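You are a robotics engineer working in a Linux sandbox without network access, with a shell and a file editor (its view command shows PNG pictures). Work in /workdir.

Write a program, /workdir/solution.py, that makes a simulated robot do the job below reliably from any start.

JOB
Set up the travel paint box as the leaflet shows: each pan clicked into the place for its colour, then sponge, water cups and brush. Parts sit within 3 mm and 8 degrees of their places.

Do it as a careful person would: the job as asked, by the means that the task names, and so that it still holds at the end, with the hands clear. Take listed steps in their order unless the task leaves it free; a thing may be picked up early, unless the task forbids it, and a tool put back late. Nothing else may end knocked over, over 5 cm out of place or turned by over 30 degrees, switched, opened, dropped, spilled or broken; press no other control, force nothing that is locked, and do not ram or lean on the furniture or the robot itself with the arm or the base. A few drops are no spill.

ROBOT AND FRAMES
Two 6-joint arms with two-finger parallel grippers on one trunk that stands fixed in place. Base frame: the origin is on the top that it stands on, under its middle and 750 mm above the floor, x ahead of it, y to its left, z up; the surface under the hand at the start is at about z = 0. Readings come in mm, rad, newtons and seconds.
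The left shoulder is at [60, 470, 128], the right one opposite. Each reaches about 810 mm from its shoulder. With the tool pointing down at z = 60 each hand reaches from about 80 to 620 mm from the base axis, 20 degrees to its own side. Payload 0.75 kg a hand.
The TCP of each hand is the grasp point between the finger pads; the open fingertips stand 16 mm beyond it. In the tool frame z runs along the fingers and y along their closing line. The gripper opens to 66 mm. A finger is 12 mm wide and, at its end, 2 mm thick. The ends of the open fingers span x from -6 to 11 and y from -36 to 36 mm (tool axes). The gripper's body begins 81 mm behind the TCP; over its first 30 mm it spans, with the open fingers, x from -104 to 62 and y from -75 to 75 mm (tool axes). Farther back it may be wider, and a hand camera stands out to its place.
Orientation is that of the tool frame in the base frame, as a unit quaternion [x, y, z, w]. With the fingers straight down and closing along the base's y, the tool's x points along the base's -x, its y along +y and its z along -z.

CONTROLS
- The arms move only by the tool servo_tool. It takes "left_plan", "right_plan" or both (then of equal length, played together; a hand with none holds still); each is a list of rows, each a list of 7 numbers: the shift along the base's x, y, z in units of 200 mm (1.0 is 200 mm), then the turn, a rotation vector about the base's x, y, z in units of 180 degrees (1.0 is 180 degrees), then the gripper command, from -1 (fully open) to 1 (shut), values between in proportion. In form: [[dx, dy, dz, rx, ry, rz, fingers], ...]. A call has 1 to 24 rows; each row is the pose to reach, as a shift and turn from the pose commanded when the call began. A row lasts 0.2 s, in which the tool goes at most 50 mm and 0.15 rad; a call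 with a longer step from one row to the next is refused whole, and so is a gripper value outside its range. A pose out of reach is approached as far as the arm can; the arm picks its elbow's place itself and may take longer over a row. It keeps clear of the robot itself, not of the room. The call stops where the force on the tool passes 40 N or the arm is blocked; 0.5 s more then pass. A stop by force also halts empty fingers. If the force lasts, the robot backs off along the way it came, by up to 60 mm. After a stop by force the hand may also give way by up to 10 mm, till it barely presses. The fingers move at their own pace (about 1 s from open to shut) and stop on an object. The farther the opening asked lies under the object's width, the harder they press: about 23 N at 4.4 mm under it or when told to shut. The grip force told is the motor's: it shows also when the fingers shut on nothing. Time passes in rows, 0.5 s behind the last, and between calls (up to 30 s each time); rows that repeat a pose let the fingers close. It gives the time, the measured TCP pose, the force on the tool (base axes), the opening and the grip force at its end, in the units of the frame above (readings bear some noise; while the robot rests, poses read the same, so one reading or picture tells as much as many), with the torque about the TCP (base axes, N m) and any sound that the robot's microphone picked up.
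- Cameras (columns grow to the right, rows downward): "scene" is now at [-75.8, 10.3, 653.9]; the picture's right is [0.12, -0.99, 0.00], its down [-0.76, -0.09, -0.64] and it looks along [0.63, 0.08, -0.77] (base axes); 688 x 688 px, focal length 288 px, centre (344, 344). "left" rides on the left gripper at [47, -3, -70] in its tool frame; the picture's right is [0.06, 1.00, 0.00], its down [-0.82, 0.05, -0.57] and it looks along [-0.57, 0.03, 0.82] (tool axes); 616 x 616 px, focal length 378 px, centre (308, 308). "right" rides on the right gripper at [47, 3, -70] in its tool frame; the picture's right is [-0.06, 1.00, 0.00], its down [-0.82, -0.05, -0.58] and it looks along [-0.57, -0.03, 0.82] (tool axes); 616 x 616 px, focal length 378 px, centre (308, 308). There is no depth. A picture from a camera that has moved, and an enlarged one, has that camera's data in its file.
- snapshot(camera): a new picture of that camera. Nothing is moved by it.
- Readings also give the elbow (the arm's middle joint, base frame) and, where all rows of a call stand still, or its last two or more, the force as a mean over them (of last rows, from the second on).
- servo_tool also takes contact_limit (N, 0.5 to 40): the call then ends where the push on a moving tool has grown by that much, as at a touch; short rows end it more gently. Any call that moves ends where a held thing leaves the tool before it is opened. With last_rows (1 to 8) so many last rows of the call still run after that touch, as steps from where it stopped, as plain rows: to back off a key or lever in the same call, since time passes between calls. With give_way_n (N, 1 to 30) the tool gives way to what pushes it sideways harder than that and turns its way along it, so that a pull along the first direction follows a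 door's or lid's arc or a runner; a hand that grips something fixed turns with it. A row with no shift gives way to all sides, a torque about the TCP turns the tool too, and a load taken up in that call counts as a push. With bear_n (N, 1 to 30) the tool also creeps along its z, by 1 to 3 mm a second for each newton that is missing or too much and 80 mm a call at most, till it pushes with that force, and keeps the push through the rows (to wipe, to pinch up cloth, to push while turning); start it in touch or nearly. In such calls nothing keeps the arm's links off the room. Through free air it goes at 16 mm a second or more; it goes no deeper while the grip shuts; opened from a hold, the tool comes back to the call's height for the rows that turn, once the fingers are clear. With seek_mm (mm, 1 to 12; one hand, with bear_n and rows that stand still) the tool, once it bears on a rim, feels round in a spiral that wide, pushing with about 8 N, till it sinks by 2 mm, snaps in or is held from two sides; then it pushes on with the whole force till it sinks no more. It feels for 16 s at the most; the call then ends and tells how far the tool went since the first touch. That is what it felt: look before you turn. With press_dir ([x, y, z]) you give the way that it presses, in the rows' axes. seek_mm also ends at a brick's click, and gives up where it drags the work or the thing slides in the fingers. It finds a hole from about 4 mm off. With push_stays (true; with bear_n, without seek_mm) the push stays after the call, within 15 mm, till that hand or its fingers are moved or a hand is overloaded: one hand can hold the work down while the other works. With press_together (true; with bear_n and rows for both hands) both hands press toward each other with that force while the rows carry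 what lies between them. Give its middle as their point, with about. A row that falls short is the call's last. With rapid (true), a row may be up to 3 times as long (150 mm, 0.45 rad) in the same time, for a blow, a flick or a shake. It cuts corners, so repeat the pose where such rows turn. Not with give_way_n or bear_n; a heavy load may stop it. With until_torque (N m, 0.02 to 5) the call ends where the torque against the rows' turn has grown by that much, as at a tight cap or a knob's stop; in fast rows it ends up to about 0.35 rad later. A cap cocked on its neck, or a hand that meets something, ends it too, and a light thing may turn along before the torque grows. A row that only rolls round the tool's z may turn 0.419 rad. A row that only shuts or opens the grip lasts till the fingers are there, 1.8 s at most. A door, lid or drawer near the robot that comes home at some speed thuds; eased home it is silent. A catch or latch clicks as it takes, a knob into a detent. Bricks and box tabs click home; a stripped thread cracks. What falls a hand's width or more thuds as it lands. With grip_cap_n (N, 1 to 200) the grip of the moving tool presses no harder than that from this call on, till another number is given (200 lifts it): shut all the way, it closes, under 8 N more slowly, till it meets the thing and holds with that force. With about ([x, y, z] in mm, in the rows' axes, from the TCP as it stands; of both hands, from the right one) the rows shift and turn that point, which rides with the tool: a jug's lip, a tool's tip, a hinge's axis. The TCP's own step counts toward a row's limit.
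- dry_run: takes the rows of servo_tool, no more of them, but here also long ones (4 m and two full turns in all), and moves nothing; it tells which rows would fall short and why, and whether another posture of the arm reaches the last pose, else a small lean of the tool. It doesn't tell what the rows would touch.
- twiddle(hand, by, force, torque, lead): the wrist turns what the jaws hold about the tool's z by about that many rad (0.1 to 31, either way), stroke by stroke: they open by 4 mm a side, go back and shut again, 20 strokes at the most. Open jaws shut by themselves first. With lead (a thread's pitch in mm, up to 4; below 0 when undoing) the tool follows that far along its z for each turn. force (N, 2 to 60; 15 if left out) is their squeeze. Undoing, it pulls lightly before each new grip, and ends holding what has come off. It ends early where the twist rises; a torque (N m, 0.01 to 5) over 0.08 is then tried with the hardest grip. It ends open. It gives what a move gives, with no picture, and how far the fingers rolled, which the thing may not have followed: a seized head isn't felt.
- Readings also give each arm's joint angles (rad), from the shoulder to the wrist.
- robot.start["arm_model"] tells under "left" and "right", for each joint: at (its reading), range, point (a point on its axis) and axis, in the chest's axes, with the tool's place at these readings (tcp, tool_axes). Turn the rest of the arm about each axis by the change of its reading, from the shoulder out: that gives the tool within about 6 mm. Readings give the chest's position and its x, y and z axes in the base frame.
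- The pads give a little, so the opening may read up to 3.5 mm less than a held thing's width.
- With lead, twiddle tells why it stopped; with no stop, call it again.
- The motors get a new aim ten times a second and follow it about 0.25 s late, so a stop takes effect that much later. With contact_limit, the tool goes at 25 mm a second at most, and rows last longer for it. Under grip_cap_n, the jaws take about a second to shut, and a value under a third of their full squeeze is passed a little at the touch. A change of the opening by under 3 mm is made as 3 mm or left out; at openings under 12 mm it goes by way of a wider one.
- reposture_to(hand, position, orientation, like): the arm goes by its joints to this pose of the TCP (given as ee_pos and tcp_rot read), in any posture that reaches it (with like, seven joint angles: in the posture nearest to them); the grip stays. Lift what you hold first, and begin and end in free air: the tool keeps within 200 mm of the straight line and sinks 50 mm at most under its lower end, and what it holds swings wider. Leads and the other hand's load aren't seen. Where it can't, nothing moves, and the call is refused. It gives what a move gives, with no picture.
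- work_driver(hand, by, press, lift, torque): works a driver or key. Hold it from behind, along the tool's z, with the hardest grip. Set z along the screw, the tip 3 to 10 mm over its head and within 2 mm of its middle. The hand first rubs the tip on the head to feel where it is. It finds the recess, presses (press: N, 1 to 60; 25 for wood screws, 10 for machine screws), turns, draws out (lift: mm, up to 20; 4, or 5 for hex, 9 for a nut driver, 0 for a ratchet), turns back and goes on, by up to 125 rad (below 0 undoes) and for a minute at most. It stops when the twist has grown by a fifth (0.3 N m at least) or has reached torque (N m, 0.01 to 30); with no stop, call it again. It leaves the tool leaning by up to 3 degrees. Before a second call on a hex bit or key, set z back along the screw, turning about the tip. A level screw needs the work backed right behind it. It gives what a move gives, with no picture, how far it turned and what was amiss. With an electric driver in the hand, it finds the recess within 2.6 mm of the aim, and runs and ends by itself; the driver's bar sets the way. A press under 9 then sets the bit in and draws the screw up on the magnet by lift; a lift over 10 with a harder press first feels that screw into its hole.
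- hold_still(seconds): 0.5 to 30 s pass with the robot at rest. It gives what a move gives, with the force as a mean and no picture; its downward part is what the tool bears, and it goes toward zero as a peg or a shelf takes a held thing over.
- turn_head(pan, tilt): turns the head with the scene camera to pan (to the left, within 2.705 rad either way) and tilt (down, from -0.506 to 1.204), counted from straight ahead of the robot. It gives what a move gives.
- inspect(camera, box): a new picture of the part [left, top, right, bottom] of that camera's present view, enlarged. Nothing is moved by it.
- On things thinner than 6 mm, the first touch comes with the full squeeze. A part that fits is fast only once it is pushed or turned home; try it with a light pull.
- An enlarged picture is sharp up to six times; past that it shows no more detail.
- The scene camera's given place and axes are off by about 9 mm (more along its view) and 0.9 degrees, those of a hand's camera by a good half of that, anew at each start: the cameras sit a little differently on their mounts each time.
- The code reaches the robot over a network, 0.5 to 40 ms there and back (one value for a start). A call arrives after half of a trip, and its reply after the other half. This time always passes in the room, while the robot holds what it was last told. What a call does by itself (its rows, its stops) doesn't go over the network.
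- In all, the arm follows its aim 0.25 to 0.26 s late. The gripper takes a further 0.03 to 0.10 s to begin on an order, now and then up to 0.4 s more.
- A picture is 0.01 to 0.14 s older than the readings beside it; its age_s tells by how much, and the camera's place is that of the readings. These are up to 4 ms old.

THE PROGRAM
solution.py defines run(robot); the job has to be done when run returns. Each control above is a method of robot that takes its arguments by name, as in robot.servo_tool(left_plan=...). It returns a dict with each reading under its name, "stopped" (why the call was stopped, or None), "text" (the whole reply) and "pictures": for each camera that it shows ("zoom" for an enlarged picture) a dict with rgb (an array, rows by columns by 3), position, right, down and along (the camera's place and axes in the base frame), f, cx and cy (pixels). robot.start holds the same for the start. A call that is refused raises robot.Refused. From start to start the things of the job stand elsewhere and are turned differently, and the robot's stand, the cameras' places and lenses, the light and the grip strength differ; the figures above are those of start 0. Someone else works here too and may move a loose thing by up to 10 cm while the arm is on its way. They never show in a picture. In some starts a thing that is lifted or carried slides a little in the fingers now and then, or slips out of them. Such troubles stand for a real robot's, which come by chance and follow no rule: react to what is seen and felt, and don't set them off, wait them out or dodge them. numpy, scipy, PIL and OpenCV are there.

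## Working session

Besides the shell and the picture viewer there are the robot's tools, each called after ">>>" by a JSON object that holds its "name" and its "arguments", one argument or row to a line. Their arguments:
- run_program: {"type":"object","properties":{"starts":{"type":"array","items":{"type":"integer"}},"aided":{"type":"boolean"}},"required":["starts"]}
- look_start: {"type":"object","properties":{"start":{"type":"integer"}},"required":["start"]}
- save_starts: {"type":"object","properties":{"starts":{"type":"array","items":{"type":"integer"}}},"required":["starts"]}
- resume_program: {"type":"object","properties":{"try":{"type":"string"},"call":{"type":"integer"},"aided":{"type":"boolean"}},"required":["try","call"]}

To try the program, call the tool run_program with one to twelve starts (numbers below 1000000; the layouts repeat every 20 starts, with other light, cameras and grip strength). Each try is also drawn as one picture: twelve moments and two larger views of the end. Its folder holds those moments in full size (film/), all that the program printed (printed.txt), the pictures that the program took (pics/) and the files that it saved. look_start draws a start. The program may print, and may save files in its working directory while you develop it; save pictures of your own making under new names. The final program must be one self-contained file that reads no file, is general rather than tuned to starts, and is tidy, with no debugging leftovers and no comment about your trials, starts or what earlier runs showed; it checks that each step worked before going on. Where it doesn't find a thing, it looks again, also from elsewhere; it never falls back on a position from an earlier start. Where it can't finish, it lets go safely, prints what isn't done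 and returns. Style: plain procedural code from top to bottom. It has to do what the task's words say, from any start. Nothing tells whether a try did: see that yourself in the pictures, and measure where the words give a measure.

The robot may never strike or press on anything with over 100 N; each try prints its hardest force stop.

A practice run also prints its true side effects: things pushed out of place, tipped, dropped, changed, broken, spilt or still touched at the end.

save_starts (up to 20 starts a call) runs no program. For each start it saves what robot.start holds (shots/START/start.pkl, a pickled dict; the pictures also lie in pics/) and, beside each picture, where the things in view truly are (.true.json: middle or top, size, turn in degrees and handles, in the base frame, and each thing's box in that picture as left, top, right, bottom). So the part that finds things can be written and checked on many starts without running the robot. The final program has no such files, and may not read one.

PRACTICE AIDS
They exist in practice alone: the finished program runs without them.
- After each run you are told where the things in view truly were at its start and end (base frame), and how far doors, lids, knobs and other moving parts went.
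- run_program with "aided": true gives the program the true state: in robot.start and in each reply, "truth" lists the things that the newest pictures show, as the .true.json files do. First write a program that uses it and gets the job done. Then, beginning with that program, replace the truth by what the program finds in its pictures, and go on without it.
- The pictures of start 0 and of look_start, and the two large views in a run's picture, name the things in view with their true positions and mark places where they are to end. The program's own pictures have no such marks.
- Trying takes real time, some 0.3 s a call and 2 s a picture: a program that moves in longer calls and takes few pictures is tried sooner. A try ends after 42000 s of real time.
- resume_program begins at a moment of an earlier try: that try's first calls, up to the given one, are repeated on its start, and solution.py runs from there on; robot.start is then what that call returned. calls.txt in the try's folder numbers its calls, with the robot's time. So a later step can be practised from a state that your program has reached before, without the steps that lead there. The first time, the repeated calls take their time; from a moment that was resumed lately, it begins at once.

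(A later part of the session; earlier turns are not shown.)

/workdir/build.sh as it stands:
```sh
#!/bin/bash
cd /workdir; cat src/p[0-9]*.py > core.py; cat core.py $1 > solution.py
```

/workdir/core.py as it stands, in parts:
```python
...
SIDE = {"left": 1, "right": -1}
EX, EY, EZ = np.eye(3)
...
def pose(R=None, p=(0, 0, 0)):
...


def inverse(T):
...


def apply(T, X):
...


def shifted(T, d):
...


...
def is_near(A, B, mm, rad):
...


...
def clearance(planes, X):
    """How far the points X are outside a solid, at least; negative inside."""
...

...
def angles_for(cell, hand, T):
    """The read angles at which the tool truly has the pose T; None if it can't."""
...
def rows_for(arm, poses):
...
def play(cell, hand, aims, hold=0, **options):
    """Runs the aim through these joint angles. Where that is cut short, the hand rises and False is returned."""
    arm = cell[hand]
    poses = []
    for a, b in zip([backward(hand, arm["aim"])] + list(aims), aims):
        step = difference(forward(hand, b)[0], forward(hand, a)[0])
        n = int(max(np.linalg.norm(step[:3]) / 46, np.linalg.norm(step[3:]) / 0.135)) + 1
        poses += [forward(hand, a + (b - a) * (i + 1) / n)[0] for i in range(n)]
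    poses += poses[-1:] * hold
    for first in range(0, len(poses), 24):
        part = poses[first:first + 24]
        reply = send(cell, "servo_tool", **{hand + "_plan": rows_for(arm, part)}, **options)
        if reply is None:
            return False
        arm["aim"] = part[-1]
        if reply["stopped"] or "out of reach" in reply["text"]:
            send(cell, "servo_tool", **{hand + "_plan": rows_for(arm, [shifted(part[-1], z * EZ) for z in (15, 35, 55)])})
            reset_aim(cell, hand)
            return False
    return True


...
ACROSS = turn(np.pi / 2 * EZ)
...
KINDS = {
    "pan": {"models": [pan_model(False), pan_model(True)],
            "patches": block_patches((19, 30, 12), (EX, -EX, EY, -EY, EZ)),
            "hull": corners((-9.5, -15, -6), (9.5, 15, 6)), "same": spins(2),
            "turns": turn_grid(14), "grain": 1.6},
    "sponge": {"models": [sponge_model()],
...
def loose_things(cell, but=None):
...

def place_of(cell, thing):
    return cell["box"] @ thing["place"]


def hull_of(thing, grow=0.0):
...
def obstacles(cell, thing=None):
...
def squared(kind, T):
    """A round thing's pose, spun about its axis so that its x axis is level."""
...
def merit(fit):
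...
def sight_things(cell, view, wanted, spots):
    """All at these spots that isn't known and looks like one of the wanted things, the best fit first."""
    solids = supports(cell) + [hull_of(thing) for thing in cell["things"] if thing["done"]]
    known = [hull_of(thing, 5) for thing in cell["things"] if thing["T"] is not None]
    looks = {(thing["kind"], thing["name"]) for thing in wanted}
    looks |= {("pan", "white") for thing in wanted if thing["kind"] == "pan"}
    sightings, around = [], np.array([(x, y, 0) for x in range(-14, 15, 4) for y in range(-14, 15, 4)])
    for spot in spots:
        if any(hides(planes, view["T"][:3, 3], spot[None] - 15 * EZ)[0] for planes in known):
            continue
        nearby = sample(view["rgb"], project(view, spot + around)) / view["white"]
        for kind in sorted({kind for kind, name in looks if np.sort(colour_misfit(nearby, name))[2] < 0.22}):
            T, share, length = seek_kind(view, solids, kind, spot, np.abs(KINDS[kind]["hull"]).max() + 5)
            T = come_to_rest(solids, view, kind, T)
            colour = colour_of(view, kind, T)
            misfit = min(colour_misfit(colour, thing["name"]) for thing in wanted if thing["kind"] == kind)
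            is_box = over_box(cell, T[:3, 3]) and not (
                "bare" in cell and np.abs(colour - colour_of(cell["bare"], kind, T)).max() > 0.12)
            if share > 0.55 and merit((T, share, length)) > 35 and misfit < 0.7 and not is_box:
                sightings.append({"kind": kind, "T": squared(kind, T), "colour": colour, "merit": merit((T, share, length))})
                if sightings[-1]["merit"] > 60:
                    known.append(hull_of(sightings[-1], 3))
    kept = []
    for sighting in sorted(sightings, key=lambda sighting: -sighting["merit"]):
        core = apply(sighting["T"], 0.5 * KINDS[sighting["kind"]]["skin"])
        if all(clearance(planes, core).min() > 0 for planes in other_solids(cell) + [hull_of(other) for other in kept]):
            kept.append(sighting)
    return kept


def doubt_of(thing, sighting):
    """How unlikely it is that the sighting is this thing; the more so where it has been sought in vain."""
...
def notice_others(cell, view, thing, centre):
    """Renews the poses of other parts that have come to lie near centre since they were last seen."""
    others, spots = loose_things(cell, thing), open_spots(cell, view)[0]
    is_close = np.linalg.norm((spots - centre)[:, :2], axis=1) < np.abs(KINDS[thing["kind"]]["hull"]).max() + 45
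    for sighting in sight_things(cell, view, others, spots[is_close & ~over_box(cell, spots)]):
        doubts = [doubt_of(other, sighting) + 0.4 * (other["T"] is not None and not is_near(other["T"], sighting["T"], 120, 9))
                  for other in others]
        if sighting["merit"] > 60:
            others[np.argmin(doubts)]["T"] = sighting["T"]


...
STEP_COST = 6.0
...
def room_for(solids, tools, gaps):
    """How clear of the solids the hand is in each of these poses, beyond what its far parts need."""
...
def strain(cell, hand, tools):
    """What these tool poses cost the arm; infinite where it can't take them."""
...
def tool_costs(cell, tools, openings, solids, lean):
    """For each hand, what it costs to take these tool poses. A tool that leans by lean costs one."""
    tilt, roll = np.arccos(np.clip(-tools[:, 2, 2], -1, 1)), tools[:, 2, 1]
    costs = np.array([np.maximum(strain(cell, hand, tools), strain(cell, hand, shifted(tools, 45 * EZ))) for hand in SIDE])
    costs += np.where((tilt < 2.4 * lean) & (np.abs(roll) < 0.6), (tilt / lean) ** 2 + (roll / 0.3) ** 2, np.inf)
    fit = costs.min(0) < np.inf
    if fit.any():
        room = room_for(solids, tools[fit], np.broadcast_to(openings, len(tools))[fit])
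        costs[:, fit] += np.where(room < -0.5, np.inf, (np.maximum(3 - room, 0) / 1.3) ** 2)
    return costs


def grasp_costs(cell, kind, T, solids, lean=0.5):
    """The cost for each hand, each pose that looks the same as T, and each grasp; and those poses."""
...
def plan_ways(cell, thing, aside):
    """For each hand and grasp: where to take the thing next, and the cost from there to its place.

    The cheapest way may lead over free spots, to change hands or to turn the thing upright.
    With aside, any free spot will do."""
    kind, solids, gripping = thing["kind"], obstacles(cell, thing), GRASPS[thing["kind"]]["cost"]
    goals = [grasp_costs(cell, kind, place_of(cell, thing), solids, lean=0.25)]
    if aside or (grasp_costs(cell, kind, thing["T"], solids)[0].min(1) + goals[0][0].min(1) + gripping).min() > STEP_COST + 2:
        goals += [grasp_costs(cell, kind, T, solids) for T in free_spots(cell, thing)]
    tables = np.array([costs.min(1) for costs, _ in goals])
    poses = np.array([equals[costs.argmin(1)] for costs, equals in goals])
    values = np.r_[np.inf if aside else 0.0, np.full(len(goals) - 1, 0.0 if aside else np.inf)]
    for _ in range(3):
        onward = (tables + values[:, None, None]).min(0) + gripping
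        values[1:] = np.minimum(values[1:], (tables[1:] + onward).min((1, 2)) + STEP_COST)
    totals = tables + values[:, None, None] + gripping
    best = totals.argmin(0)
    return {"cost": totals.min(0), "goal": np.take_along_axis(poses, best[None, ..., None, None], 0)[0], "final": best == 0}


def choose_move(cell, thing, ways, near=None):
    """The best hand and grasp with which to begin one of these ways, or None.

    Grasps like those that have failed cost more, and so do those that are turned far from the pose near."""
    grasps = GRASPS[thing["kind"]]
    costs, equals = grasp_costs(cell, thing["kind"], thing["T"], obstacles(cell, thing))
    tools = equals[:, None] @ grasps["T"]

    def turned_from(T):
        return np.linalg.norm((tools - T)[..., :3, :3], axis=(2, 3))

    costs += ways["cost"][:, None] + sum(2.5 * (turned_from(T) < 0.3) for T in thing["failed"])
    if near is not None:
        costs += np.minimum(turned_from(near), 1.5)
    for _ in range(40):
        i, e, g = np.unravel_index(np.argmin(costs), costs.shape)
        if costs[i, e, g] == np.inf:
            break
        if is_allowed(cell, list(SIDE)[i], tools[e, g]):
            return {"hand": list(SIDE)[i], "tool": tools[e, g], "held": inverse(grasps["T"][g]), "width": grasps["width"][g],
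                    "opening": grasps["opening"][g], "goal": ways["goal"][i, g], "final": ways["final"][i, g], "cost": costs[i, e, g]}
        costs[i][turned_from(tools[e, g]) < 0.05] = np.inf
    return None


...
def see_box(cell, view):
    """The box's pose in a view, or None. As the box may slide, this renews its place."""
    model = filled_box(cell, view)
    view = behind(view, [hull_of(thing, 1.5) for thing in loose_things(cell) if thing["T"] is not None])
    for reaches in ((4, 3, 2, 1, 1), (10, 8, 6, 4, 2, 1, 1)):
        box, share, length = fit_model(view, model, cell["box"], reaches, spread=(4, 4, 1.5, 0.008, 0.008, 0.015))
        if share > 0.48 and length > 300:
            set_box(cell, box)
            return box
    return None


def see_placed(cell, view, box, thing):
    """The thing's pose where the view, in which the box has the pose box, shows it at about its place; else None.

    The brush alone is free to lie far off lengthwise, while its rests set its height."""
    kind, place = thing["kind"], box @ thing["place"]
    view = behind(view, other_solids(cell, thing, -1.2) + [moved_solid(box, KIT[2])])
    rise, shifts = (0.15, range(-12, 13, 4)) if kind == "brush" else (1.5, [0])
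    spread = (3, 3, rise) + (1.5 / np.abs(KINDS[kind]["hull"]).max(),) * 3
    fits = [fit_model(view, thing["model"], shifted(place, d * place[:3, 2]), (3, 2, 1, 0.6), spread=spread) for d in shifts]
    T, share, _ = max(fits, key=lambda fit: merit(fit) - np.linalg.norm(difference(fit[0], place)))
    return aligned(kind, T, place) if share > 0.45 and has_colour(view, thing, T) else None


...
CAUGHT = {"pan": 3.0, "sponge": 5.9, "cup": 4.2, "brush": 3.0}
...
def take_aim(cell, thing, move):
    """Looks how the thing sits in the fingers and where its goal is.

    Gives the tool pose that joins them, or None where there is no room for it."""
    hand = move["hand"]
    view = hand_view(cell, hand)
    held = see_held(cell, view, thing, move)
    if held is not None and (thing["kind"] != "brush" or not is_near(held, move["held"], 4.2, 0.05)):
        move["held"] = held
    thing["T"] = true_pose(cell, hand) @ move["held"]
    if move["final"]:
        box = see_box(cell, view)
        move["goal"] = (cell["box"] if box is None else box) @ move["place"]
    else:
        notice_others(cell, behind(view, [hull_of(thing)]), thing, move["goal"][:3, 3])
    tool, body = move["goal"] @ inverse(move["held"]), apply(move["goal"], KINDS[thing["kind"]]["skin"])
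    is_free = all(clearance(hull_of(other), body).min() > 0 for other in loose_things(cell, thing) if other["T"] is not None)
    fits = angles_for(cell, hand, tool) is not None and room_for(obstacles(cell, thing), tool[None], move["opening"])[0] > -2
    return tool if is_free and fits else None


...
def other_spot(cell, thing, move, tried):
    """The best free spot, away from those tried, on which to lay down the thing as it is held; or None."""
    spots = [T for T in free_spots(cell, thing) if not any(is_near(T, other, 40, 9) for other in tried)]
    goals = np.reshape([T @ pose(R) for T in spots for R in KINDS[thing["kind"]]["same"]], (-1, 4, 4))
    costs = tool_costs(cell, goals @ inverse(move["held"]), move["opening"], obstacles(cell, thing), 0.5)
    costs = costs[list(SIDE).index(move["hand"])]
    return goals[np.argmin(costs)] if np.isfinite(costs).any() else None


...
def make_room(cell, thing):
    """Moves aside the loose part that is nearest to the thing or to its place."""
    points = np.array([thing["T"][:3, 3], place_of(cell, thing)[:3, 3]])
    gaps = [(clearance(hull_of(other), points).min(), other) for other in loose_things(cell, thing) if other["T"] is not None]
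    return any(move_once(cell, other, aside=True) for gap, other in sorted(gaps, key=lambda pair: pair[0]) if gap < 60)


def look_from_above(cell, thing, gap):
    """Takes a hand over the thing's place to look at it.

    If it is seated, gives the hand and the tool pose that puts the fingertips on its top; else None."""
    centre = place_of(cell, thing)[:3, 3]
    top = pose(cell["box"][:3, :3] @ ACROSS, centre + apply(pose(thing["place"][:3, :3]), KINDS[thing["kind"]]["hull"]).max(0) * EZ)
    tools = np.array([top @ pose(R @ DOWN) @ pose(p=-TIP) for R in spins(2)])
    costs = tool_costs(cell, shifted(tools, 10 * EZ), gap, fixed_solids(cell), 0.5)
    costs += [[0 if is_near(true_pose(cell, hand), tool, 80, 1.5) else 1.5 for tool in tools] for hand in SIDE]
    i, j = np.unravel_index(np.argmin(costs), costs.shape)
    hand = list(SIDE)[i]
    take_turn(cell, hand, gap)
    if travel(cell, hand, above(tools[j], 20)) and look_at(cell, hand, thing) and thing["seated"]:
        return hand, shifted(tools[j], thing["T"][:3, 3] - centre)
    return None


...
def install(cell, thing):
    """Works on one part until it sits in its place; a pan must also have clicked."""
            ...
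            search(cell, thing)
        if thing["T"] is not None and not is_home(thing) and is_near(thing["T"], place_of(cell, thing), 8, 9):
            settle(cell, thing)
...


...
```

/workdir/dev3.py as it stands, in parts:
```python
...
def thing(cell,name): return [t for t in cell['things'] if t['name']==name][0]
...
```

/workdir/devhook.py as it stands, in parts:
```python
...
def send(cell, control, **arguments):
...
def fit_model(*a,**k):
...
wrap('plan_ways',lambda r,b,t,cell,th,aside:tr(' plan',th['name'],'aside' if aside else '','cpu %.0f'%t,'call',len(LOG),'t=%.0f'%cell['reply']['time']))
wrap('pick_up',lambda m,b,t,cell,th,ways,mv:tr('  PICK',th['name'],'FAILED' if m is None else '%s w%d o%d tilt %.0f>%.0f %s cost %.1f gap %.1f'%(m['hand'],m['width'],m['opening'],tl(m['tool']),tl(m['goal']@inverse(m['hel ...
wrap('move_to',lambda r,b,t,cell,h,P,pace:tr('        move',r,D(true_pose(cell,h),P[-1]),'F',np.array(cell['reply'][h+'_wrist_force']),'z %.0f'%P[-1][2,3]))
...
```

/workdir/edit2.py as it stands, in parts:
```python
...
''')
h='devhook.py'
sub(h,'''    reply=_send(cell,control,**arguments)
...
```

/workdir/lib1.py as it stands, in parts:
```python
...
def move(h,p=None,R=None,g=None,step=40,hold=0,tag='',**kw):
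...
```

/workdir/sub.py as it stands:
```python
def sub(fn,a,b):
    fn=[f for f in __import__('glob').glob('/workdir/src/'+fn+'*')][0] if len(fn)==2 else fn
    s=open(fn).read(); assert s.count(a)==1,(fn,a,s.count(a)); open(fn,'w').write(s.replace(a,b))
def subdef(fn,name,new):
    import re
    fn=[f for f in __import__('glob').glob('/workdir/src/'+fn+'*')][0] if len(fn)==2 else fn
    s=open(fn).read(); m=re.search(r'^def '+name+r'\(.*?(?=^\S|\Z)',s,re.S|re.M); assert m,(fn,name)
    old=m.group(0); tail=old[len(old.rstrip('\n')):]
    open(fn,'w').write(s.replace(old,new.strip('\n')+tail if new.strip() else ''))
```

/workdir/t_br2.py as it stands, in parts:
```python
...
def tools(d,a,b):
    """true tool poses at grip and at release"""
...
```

```bash
cd /workdir && cat src/p1*.py src/p5*.py; awk 'length>120{print FILENAME": "FNR": "length}' src/p*.py; python - <<'EOF'
import ast,re,collections
s=open('core.py').read(); t=ast.parse(s)
names=[n.name for n in t.body if isinstance(n,ast.FunctionDef)]+[x.id for n in t.body if isinstance(n,ast.Assign) for tt in n.targets for x in ast.walk(tt) if isinstance(x,ast.Name)]
used=collections.Counter(n.id for n in ast.walk(t) if isinstance(n,ast.Name) and isinstance(n.ctx,ast.Load))
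print([n for n in names if not used[n]])
for f in t.body:
    if isinstance(f,ast.FunctionDef):
        u={n.id for n in ast.walk(f) if isinstance(n,ast.Name) and isinstance(n.ctx,ast.Load)}
        st={n.id for n in ast.walk(f) if isinstance(n,ast.Name) and isinstance(n.ctx,ast.Store)}|{a.arg for a in f.args.args}
        if st-u-{'_'}: print(f.name,st-u-{'_'})
EOF
```

```text
import numpy as np
import cv2
from scipy.ndimage import gaussian_filter1d
from scipy.optimize import least_squares, linear_sum_assignment
from scipy.sparse import csr_matrix
from scipy.spatial import ConvexHull
from scipy.spatial.transform import Rotation

SIDE = {"left": 1, "right": -1}
EX, EY, EZ = np.eye(3)
DOWN = np.diag([-1.0, 1.0, -1.0])


# ---------------------------------------------------------------- geometry

def turn(vector):
    return Rotation.from_rotvec(np.asarray(vector, float)).as_matrix()


def turn_vector(R):
    return Rotation.from_matrix(R).as_rotvec()


def pose(R=None, p=(0, 0, 0)):
    T = np.eye(4)
    T[:3, 3] = p
    if R is not None:
        T[:3, :3] = R
    return T


def inverse(T):
    return pose(T[:3, :3].T, -T[:3, :3].T @ T[:3, 3])


def apply(T, X):
    return np.asarray(X, float) @ T[:3, :3].T + T[:3, 3]


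def shifted(T, d):
    return T + pose(p=d) - np.eye(4)


def nudged(T, x):
    """T shifted by x[:3] and turned about its own origin by x[3:]."""
    return pose(turn(x[3:]) @ T[:3, :3], T[:3, 3] + x[:3])


def difference(A, B):
    """The shift and turn that take pose B to pose A."""
    return np.r_[A[:3, 3] - B[:3, 3], turn_vector(A[:3, :3] @ B[:3, :3].T)]


def is_near(A, B, mm, rad):
    d = difference(A, B)
    return np.linalg.norm(d[:3]) < mm and np.linalg.norm(d[3:]) < rad


def unit(v):
    return v / (np.linalg.norm(v, axis=-1, keepdims=True) + 1e-12)


def corners(low, high):
    return np.array([(x, y, z) for x in (low[0], high[0]) for y in (low[1], high[1])
                     for z in (low[2], high[2])], float)


def spins(count):
    return [turn(a * EZ) for a in np.arange(count) * 2 * np.pi / count]


def prism(radius, low, high, sides=12):
    return np.array([R @ (radius, 0, z) for R in spins(sides) for z in (low, high)])


def solid(points):
    """The convex hull of points as planes: inside is where all are negative."""
    return np.unique(ConvexHull(points).equations.round(6), axis=0)


def moved_solid(T, planes):
    normals = planes[:, :3] @ T[:3, :3].T
    return np.c_[normals, planes[:, 3] - normals @ T[:3, 3]]


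def clearance(planes, X):
    """How far the points X are outside a solid, at least; negative inside."""
    return (planes[:, :3] @ X.reshape(-1, 3).T + planes[:, 3:]).max(0).reshape(X.shape[:-1])


def hides(planes, eye, X):
    """Which of the points X the solid hides from the eye."""
    start = planes[:, :3] @ eye + planes[:, 3]
    rate = (X - eye) @ planes[:, :3].T + 1e-9
    t = -start / rate
    enter = np.where(rate < 0, t, 0).max(1)
    leave = np.where(rate > 0, t, 1).min(1)
    return (np.minimum(leave, 1) - enter) * np.linalg.norm(X - eye, axis=1) > 0.3


# ---------------------------------------------------------------- the arms' kinematics

def forward(hand, q):
    """Tool pose and Jacobian at the six joint angles q."""
    s = SIDE[hand]
    links = ((60, 470 * s, 128), (0, 0, 0), (59.55, 0, 300), (0, 0, 0), (0, 0, 300), (0, 0, 0))
    R, p, axes, points = np.eye(3), np.zeros(3), np.zeros((6, 3)), np.zeros((6, 3))
    for j in range(6):
        p = p + R @ links[j]
        c, n = np.cos(q[j]), np.sin(q[j])
        if j in (1, 2, 4):
            axes[j], R = R[:, 1], R @ ((c, 0, n), (0, 1, 0), (-n, 0, c))
        else:
            axes[j], R = -s * R[:, 2], R @ ((c, s * n, 0), (-s * n, c, 0), (0, 0, 1))
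        points[j] = p
    p = p + 199.8 * R[:, 2]
    return pose(R, p), np.hstack([np.cross(axes, p - points), axes]).T


def backward(hand, T):
    """Joint angles (elbow up, wrist bent down) for one or many tool poses T; NaN where out of reach."""
    s = SIDE[hand]
    x, y, z = np.moveaxis(T[..., :3, 3] - 199.8 * T[..., :3, 2] - (60, 470 * s, 128), -1, 0)
    upper, fore, crook, far = np.hypot(59.55, 300), 300, np.arctan2(59.55, 300), np.sqrt(x ** 2 + y ** 2 + z ** 2)
    far = np.where((far > 60) & (far < upper + fore), far, np.nan)
    lean = np.arctan2(np.hypot(x, y), z) - np.arccos((upper ** 2 + far ** 2 - fore ** 2) / (2 * upper * far))
    bend = np.pi - np.arccos((upper ** 2 + fore ** 2 - far ** 2) / (2 * upper * fore))
    azimuth, pitch = np.arctan2(y, x), lean + bend
    out, side = (np.stack([np.cos(a), np.sin(a), 0 * a], -1) for a in (azimuth, azimuth + np.pi / 2))
    along = np.sin(pitch)[..., None] * out + np.cos(pitch)[..., None] * EZ
    W = np.stack([np.cross(side, along), side, along], -2) @ T[..., :3, :3]
    return np.stack([-s * azimuth, lean - crook, bend + crook, -s * np.arctan2(W[..., 1, 2], W[..., 0, 2]),
                     np.arccos(np.clip(W[..., 2, 2], -1, 1)), -s * np.arctan2(W[..., 2, 1], -W[..., 2, 0])], -1)


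# ---------------------------------------------------------------- calibration
# Each arm has 18 errors: joint offsets, joint flex under weight, and its camera's place.

ERROR_SPREAD = np.r_[0.04, 0.04, 0.04, 0.04, 0.04, 0.08, [1e-6, 0.003, 0.003, 0.003, 0.003, 1e-6], 5, 5, 5, [0.012] * 3]


def mount(cell, hand):
    return nudged(cell[hand]["mount"], cell[hand]["errors"][12:])


def take_picture(cell, camera, box=None):
    if box is None:
        return send(cell, "snapshot", camera=camera)["pictures"][camera]
    return send(cell, "inspect", camera=camera, box=[int(v) for v in box])["pictures"]["zoom"]


def hand_view(cell, hand):
    tool = true_pose(cell, hand)
    fingers = [moved_solid(tool, planes) for planes in finger_solids(gap_of(cell, hand))]
    return dict(make_view(take_picture(cell, hand), tool @ mount(cell, hand), fingers), white=cell[hand]["white"])


def refit_box(view, T, reaches=(4, 3, 2, 1, 1), model=BOX_MODEL):
    return fit_model(view, model, T, reaches, spread=(20, 20, 20, 0.05, 0.05, 0.05))


def find_box(view, guess, radius, wobble, model=BOX_MODEL):
    """The box's pose as this view shows it, or None. As the pockets repeat, it is also tried one pocket further."""
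    steps = np.arange(-wobble, wobble + 0.01, 0.05)
    turns = np.array([turn((a, b, c)) @ guess[:3, :3] for a in steps for b in steps for c in steps])
    starts = propose(view, model, turns, guess[:3, 3], radius, 3.5, 6) + [guess]
    T = max((refit_box(view, T, (9, 7, 5, 3, 2, 1), model) for T in starts), key=lambda fit: fit[1])[0]
    fits = [refit_box(view, shifted(T, T[:3, 1] * 23 * k), (7, 5, 3, 2, 1, 1), model) for k in (-1, 0, 1)]
    T, share, length = max(fits, key=lambda fit: fit[1])
    return T if share > 0.6 and length > 500 else None


def see_fingers(cell, hand, view):
    """The camera's place on the hand as the fingers in its picture tell it, or None."""
    model = finger_model(gap_of(cell, hand))
    view = dict(view, T=cell[hand]["mount"], solids=[])
    fits = [fit_model(view, model, pose(p=start), (8, 6, 4, 2, 1, 0.5, 0.5), pose(), (5, 5, 5, 0.012, 0.012, 0.012))
            for start in ((0, 0, 0), (4, 0, 0), (-4, 0, 0), (0, 4, 0), (0, -4, 0))]
    T, share, _ = max(fits, key=lambda fit: fit[1])
    return inverse(T) @ cell[hand]["mount"] if share > 0.85 else None


def solve_errors(cell):
    """Finds the box's place and the arms' errors that explain all sightings of box and fingers."""
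    def box_pose(x):
        return pose(turn(x[2] * EZ), (x[0], x[1], RIB_LEVEL))

    def misses(x):
        errors = dict(zip(SIDE, x[3:].reshape(2, 18) * ERROR_SPREAD))
        out = [x[3:]]
        for hand, q, load, box, fingers in cell["sightings"]:
            e = errors[hand]
            camera = nudged(cell[hand]["mount"], e[12:])
            seen = forward(hand, q + e[:6] + e[6:12] * load)[0] @ camera @ box
            out.append(difference(seen, box_pose(x)) / (0.5, 0.5, 0.7, 0.004, 0.004, 0.003))
            if fingers is not None:
                out.append(difference(camera @ inverse(fingers) @ pose(p=(4, 0, 12)), pose(p=(4, 0, 12)))
                           / (0.3, 0.3, 0.5, 0.012, 0.012, 0.008))
        return np.concatenate(out + [difference(box_pose(x), cell["box_guess"])[[0, 1, 5]] / (10, 10, 0.02)])

    start = np.r_[cell["box"][:2, 3], turn_vector(cell["box"][:3, :3])[2],
                  np.ravel([cell[hand]["errors"] / ERROR_SPREAD for hand in SIDE])]
    x = least_squares(misses, start, loss="soft_l1", f_scale=2, x_scale="jac", max_nfev=12).x
    cell["box"] = box_pose(x)
    for hand, errors in zip(SIDE, x[3:].reshape(2, 18) * ERROR_SPREAD):
        cell[hand]["errors"] = errors


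def viewing_pose(cell, hand, target, far, R):
    """The tool pose with the axes R whose camera has the target, so far away, above the fingers."""
    camera = pose(R) @ mount(cell, hand)
    return pose(R, target - camera[:3, 3] - far * unit(camera[:3, 2] - 0.3 * camera[:3, 1]))


def calibration_poses(cell, hand):
    """Tool poses from which the camera sees the box, in postures that differ as much as they can."""
    random, tools = np.random.default_rng(0), []
    for _ in range(1500):
        R = turn(np.r_[random.uniform(-0.55, 0.55, 2), 0]) @ turn(random.uniform(-np.pi, np.pi) * EZ) @ DOWN
        T = viewing_pose(cell, hand, cell["box"][:3, 3], random.uniform(170, 290), R)
        q = angles_for(cell, hand, T)
        if q is not None and abs(q[5]) < 2.7 and T[2, 3] > 85 and -(T @ mount(cell, hand))[2, 2] > 0.72:
            tools.append(T)
    tools = np.array(tools)
    tools = tools[room_for(fixed_solids(cell), tools, 66) > 40]
    q = backward(hand, tools)
    chosen = [np.argmin(np.abs(q[:, 3]) + np.abs(q[:, 1] + q[:, 2] + q[:, 4] - np.pi))]
    for _ in range(8):
        chosen.append(np.argmax(np.linalg.norm((q[:, None] - q[chosen]) * (3, 3, 2, 1.5, 1.5, 0.5), axis=2).min(1)))
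    return tools[sorted(chosen, key=lambda i: q[i, 5])]


def calibrate(cell, hand):
    """Learns the arm's errors, and its camera's white, from pictures of the empty box."""
    shots, earlier = [], cell["sightings"]
    for T in calibration_poses(cell, hand):
        if travel(cell, hand, T):
            view = hand_view(cell, hand)
            shots.append((read_angles(cell, hand), view, see_fingers(cell, hand, view)))
    for search in (True, False):
        cell["sightings"], errors = list(earlier), cell[hand]["errors"]
        for q, view, fingers in shots:
            load = weight_torques(hand, q)
            view["T"] = forward(hand, q + errors[:6] + errors[6:12] * load)[0] @ mount(cell, hand)
            box, share, _ = (find_box(view, cell["box"], 45, 0.1), 1, 0) if search else refit_box(view, cell["box"])
            if box is not None and share > 0.6:
                cell["sightings"].append((hand, q, load, inverse(view["T"]) @ box, fingers))
        solve_errors(cell)
    cell[hand]["white"] = white_of(cell, [view for _, view, _ in shots])
    return len(cell["sightings"]) - len(earlier) >= 5
src/p4_motion.py: 94: 122
src/p7_seeing.py: 149: 125
src/p7_seeing.py: 183: 127
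src/p8_planning.py: 80: 123
src/p8_planning.py: 123: 126
src/p8_planning.py: 133: 124
src/p8_planning.py: 155: 125
src/p8_planning.py: 156: 134
src/p9_task.py: 89: 125
src/p9_task.py: 252: 125
src/p9_task.py: 253: 125
src/p9_task.py: 336: 126
src/p9_task.py: 345: 132
['run']
```

```bash
cd /workdir && cat > tmp_a.py <<'EOF'
from sub import *
sub('p4','''            send(cell, "servo_tool", **{hand + "_plan": rows_for(arm, [shifted(part[-1], z * EZ) for z in (15, 35, 55)])})
''','''            rise = [shifted(part[-1], z * EZ) for z in (15, 35, 55)]
            send(cell, "servo_tool", **{hand + "_plan": rows_for(arm, rise)})
''')
sub('p7','''            if share > 0.55 and merit((T, share, length)) > 35 and misfit < 0.7 and not is_box:
                sightings.append({"kind": kind, "T": squared(kind, T), "colour": colour, "merit": merit((T, share, length))})
                if sightings[-1]["merit"] > 60:
''','''            score = merit((T, share, length))
            if share > 0.55 and score > 35 and misfit < 0.7 and not is_box:
                sightings.append({"kind": kind, "T": squared(kind, T), "colour": colour, "merit": score})
                if score > 60:
''')
sub('p7','''        doubts = [doubt_of(other, sighting) + 0.4 * (other["T"] is not None and not is_near(other["T"], sighting["T"], 120, 9))
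                  for other in others]
        if sighting["merit"] > 60:
            others[np.argmin(doubts)]["T"] = sighting["T"]
''','''        was_far = np.array([other["T"] is not None and not is_near(other["T"], sighting["T"], 120) for other in others])
        if sighting["merit"] > 60:
            others[np.argmin([doubt_of(other, sighting) for other in others] + 0.4 * was_far)]["T"] = sighting["T"]
''')
sub('p1','def is_near(A, B, mm, rad):','def is_near(A, B, mm, rad=np.inf):')
sub('p9','is_near(T, other, 40, 9)','is_near(T, other, 40)')
sub('p9','is_near(thing["T"], place_of(cell, thing), 8, 9)','is_near(thing["T"], place_of(cell, thing), 8)')
sub('p8','''    costs = np.array([np.maximum(strain(cell, hand, tools), strain(cell, hand, shifted(tools, 45 * EZ))) for hand in SIDE])
''','''    raised = shifted(tools, 45 * EZ)
    costs = np.array([np.maximum(strain(cell, hand, tools), strain(cell, hand, raised)) for hand in SIDE])
''')
sub('p8','''    if aside or (grasp_costs(cell, kind, thing["T"], solids)[0].min(1) + goals[0][0].min(1) + gripping).min() > STEP_COST + 2:
''','''    direct = grasp_costs(cell, kind, thing["T"], solids)[0].min(1) + goals[0][0].min(1) + gripping
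    if aside or direct.min() > STEP_COST + 2:
''')
sub('p8','''    return {"cost": totals.min(0), "goal": np.take_along_axis(poses, best[None, ..., None, None], 0)[0], "final": best == 0}
''','''    return {"cost": totals.min(0), "goal": np.take_along_axis(poses, best[None, ..., None, None], 0)[0],
            "final": best == 0}
''')
sub('p8','''            return {"hand": list(SIDE)[i], "tool": tools[e, g], "held": inverse(grasps["T"][g]), "width": grasps["width"][g],
                    "opening": grasps["opening"][g], "goal": ways["goal"][i, g], "final": ways["final"][i, g], "cost": costs[i, e, g]}
''','''            return {"hand": list(SIDE)[i], "tool": tools[e, g], "held": inverse(grasps["T"][g]),
                    "width": grasps["width"][g], "opening": grasps["opening"][g],
                    "goal": ways["goal"][i, g], "final": ways["final"][i, g]}
''')
sub('p9','''    fits = [fit_model(view, thing["model"], shifted(place, d * place[:3, 2]), (3, 2, 1, 0.6), spread=spread) for d in shifts]
''','''    fits = [fit_model(view, thing["model"], shifted(place, d * place[:3, 2]), (3, 2, 1, 0.6), spread=spread)
            for d in shifts]
''')
sub('p9','''    is_free = all(clearance(hull_of(other), body).min() > 0 for other in loose_things(cell, thing) if other["T"] is not None)
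    fits = angles_for(cell, hand, tool) is not None and room_for(obstacles(cell, thing), tool[None], move["opening"])[0] > -2
    return tool if is_free and fits else None
''','''    is_free = all(clearance(hull_of(other), body).min() > 0 for other in lying_about(cell, thing))
    has_room = room_for(obstacles(cell, thing), tool[None], move["opening"])[0] > -2
    return tool if is_free and has_room and angles_for(cell, hand, tool) is not None else None
''')
sub('p9','''    gaps = [(clearance(hull_of(other), points).min(), other) for other in loose_things(cell, thing) if other["T"] is not None]
''','''    gaps = [(clearance(hull_of(other), points).min(), other) for other in lying_about(cell, thing)]
''')
sub('p9','''[hull_of(thing, 1.5) for thing in loose_things(cell) if thing["T"] is not None]''','''[hull_of(thing, 1.5) for thing in lying_about(cell)]''')
sub('p6','''def place_of(cell''','''def lying_about(cell, but=None):
    return [thing for thing in loose_things(cell, but) if thing["T"] is not None]


def place_of(cell''')
sub('p9','''    top = pose(cell["box"][:3, :3] @ ACROSS, centre + apply(pose(thing["place"][:3, :3]), KINDS[thing["kind"]]["hull"]).max(0) * EZ)
''','''    half_height = (KINDS[thing["kind"]]["hull"] @ thing["place"][2, :3]).max()
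    top = pose(cell["box"][:3, :3] @ ACROSS, centre + half_height * EZ)
''')
sub('p1','''import numpy as np
import cv2
''','''"""Sets up the travel paint box: the twelve pans, then the sponge, the water cups and the brush.

The robot finds the box, calibrates its arms and cameras on it, and finds the parts by their edges and
colours. Each part is taken to its place, by way of a free spot where it must be turned over or change
hands, and is then looked at; a pan is also pressed until it is heard to click.

Lengths are in mm. A pose is a 4 x 4 matrix in the base frame unless another is named. The dict "cell"
holds what is known of the robot and the things on the table.
"""

import cv2
import numpy as np
''')
s=open('devhook.py').read()
s=s.replace("%s cost %.1f gap %.1f'","%s gap %.1f'").replace("m['cost'],","")
open('devhook.py','w').write(s)
EOF
python tmp_a.py; ./build.sh devhook.py; awk 'length>120{print FILENAME": "FNR": "length}' src/p*.py; grep -n ", 9)" src/p*.py; python -c "import core"
```

```text
src/p2_models.py:128:    rows += [(x, y, -81, 0) for x in (-104, 62) for y in np.linspace(-75, 75, 9)]
```

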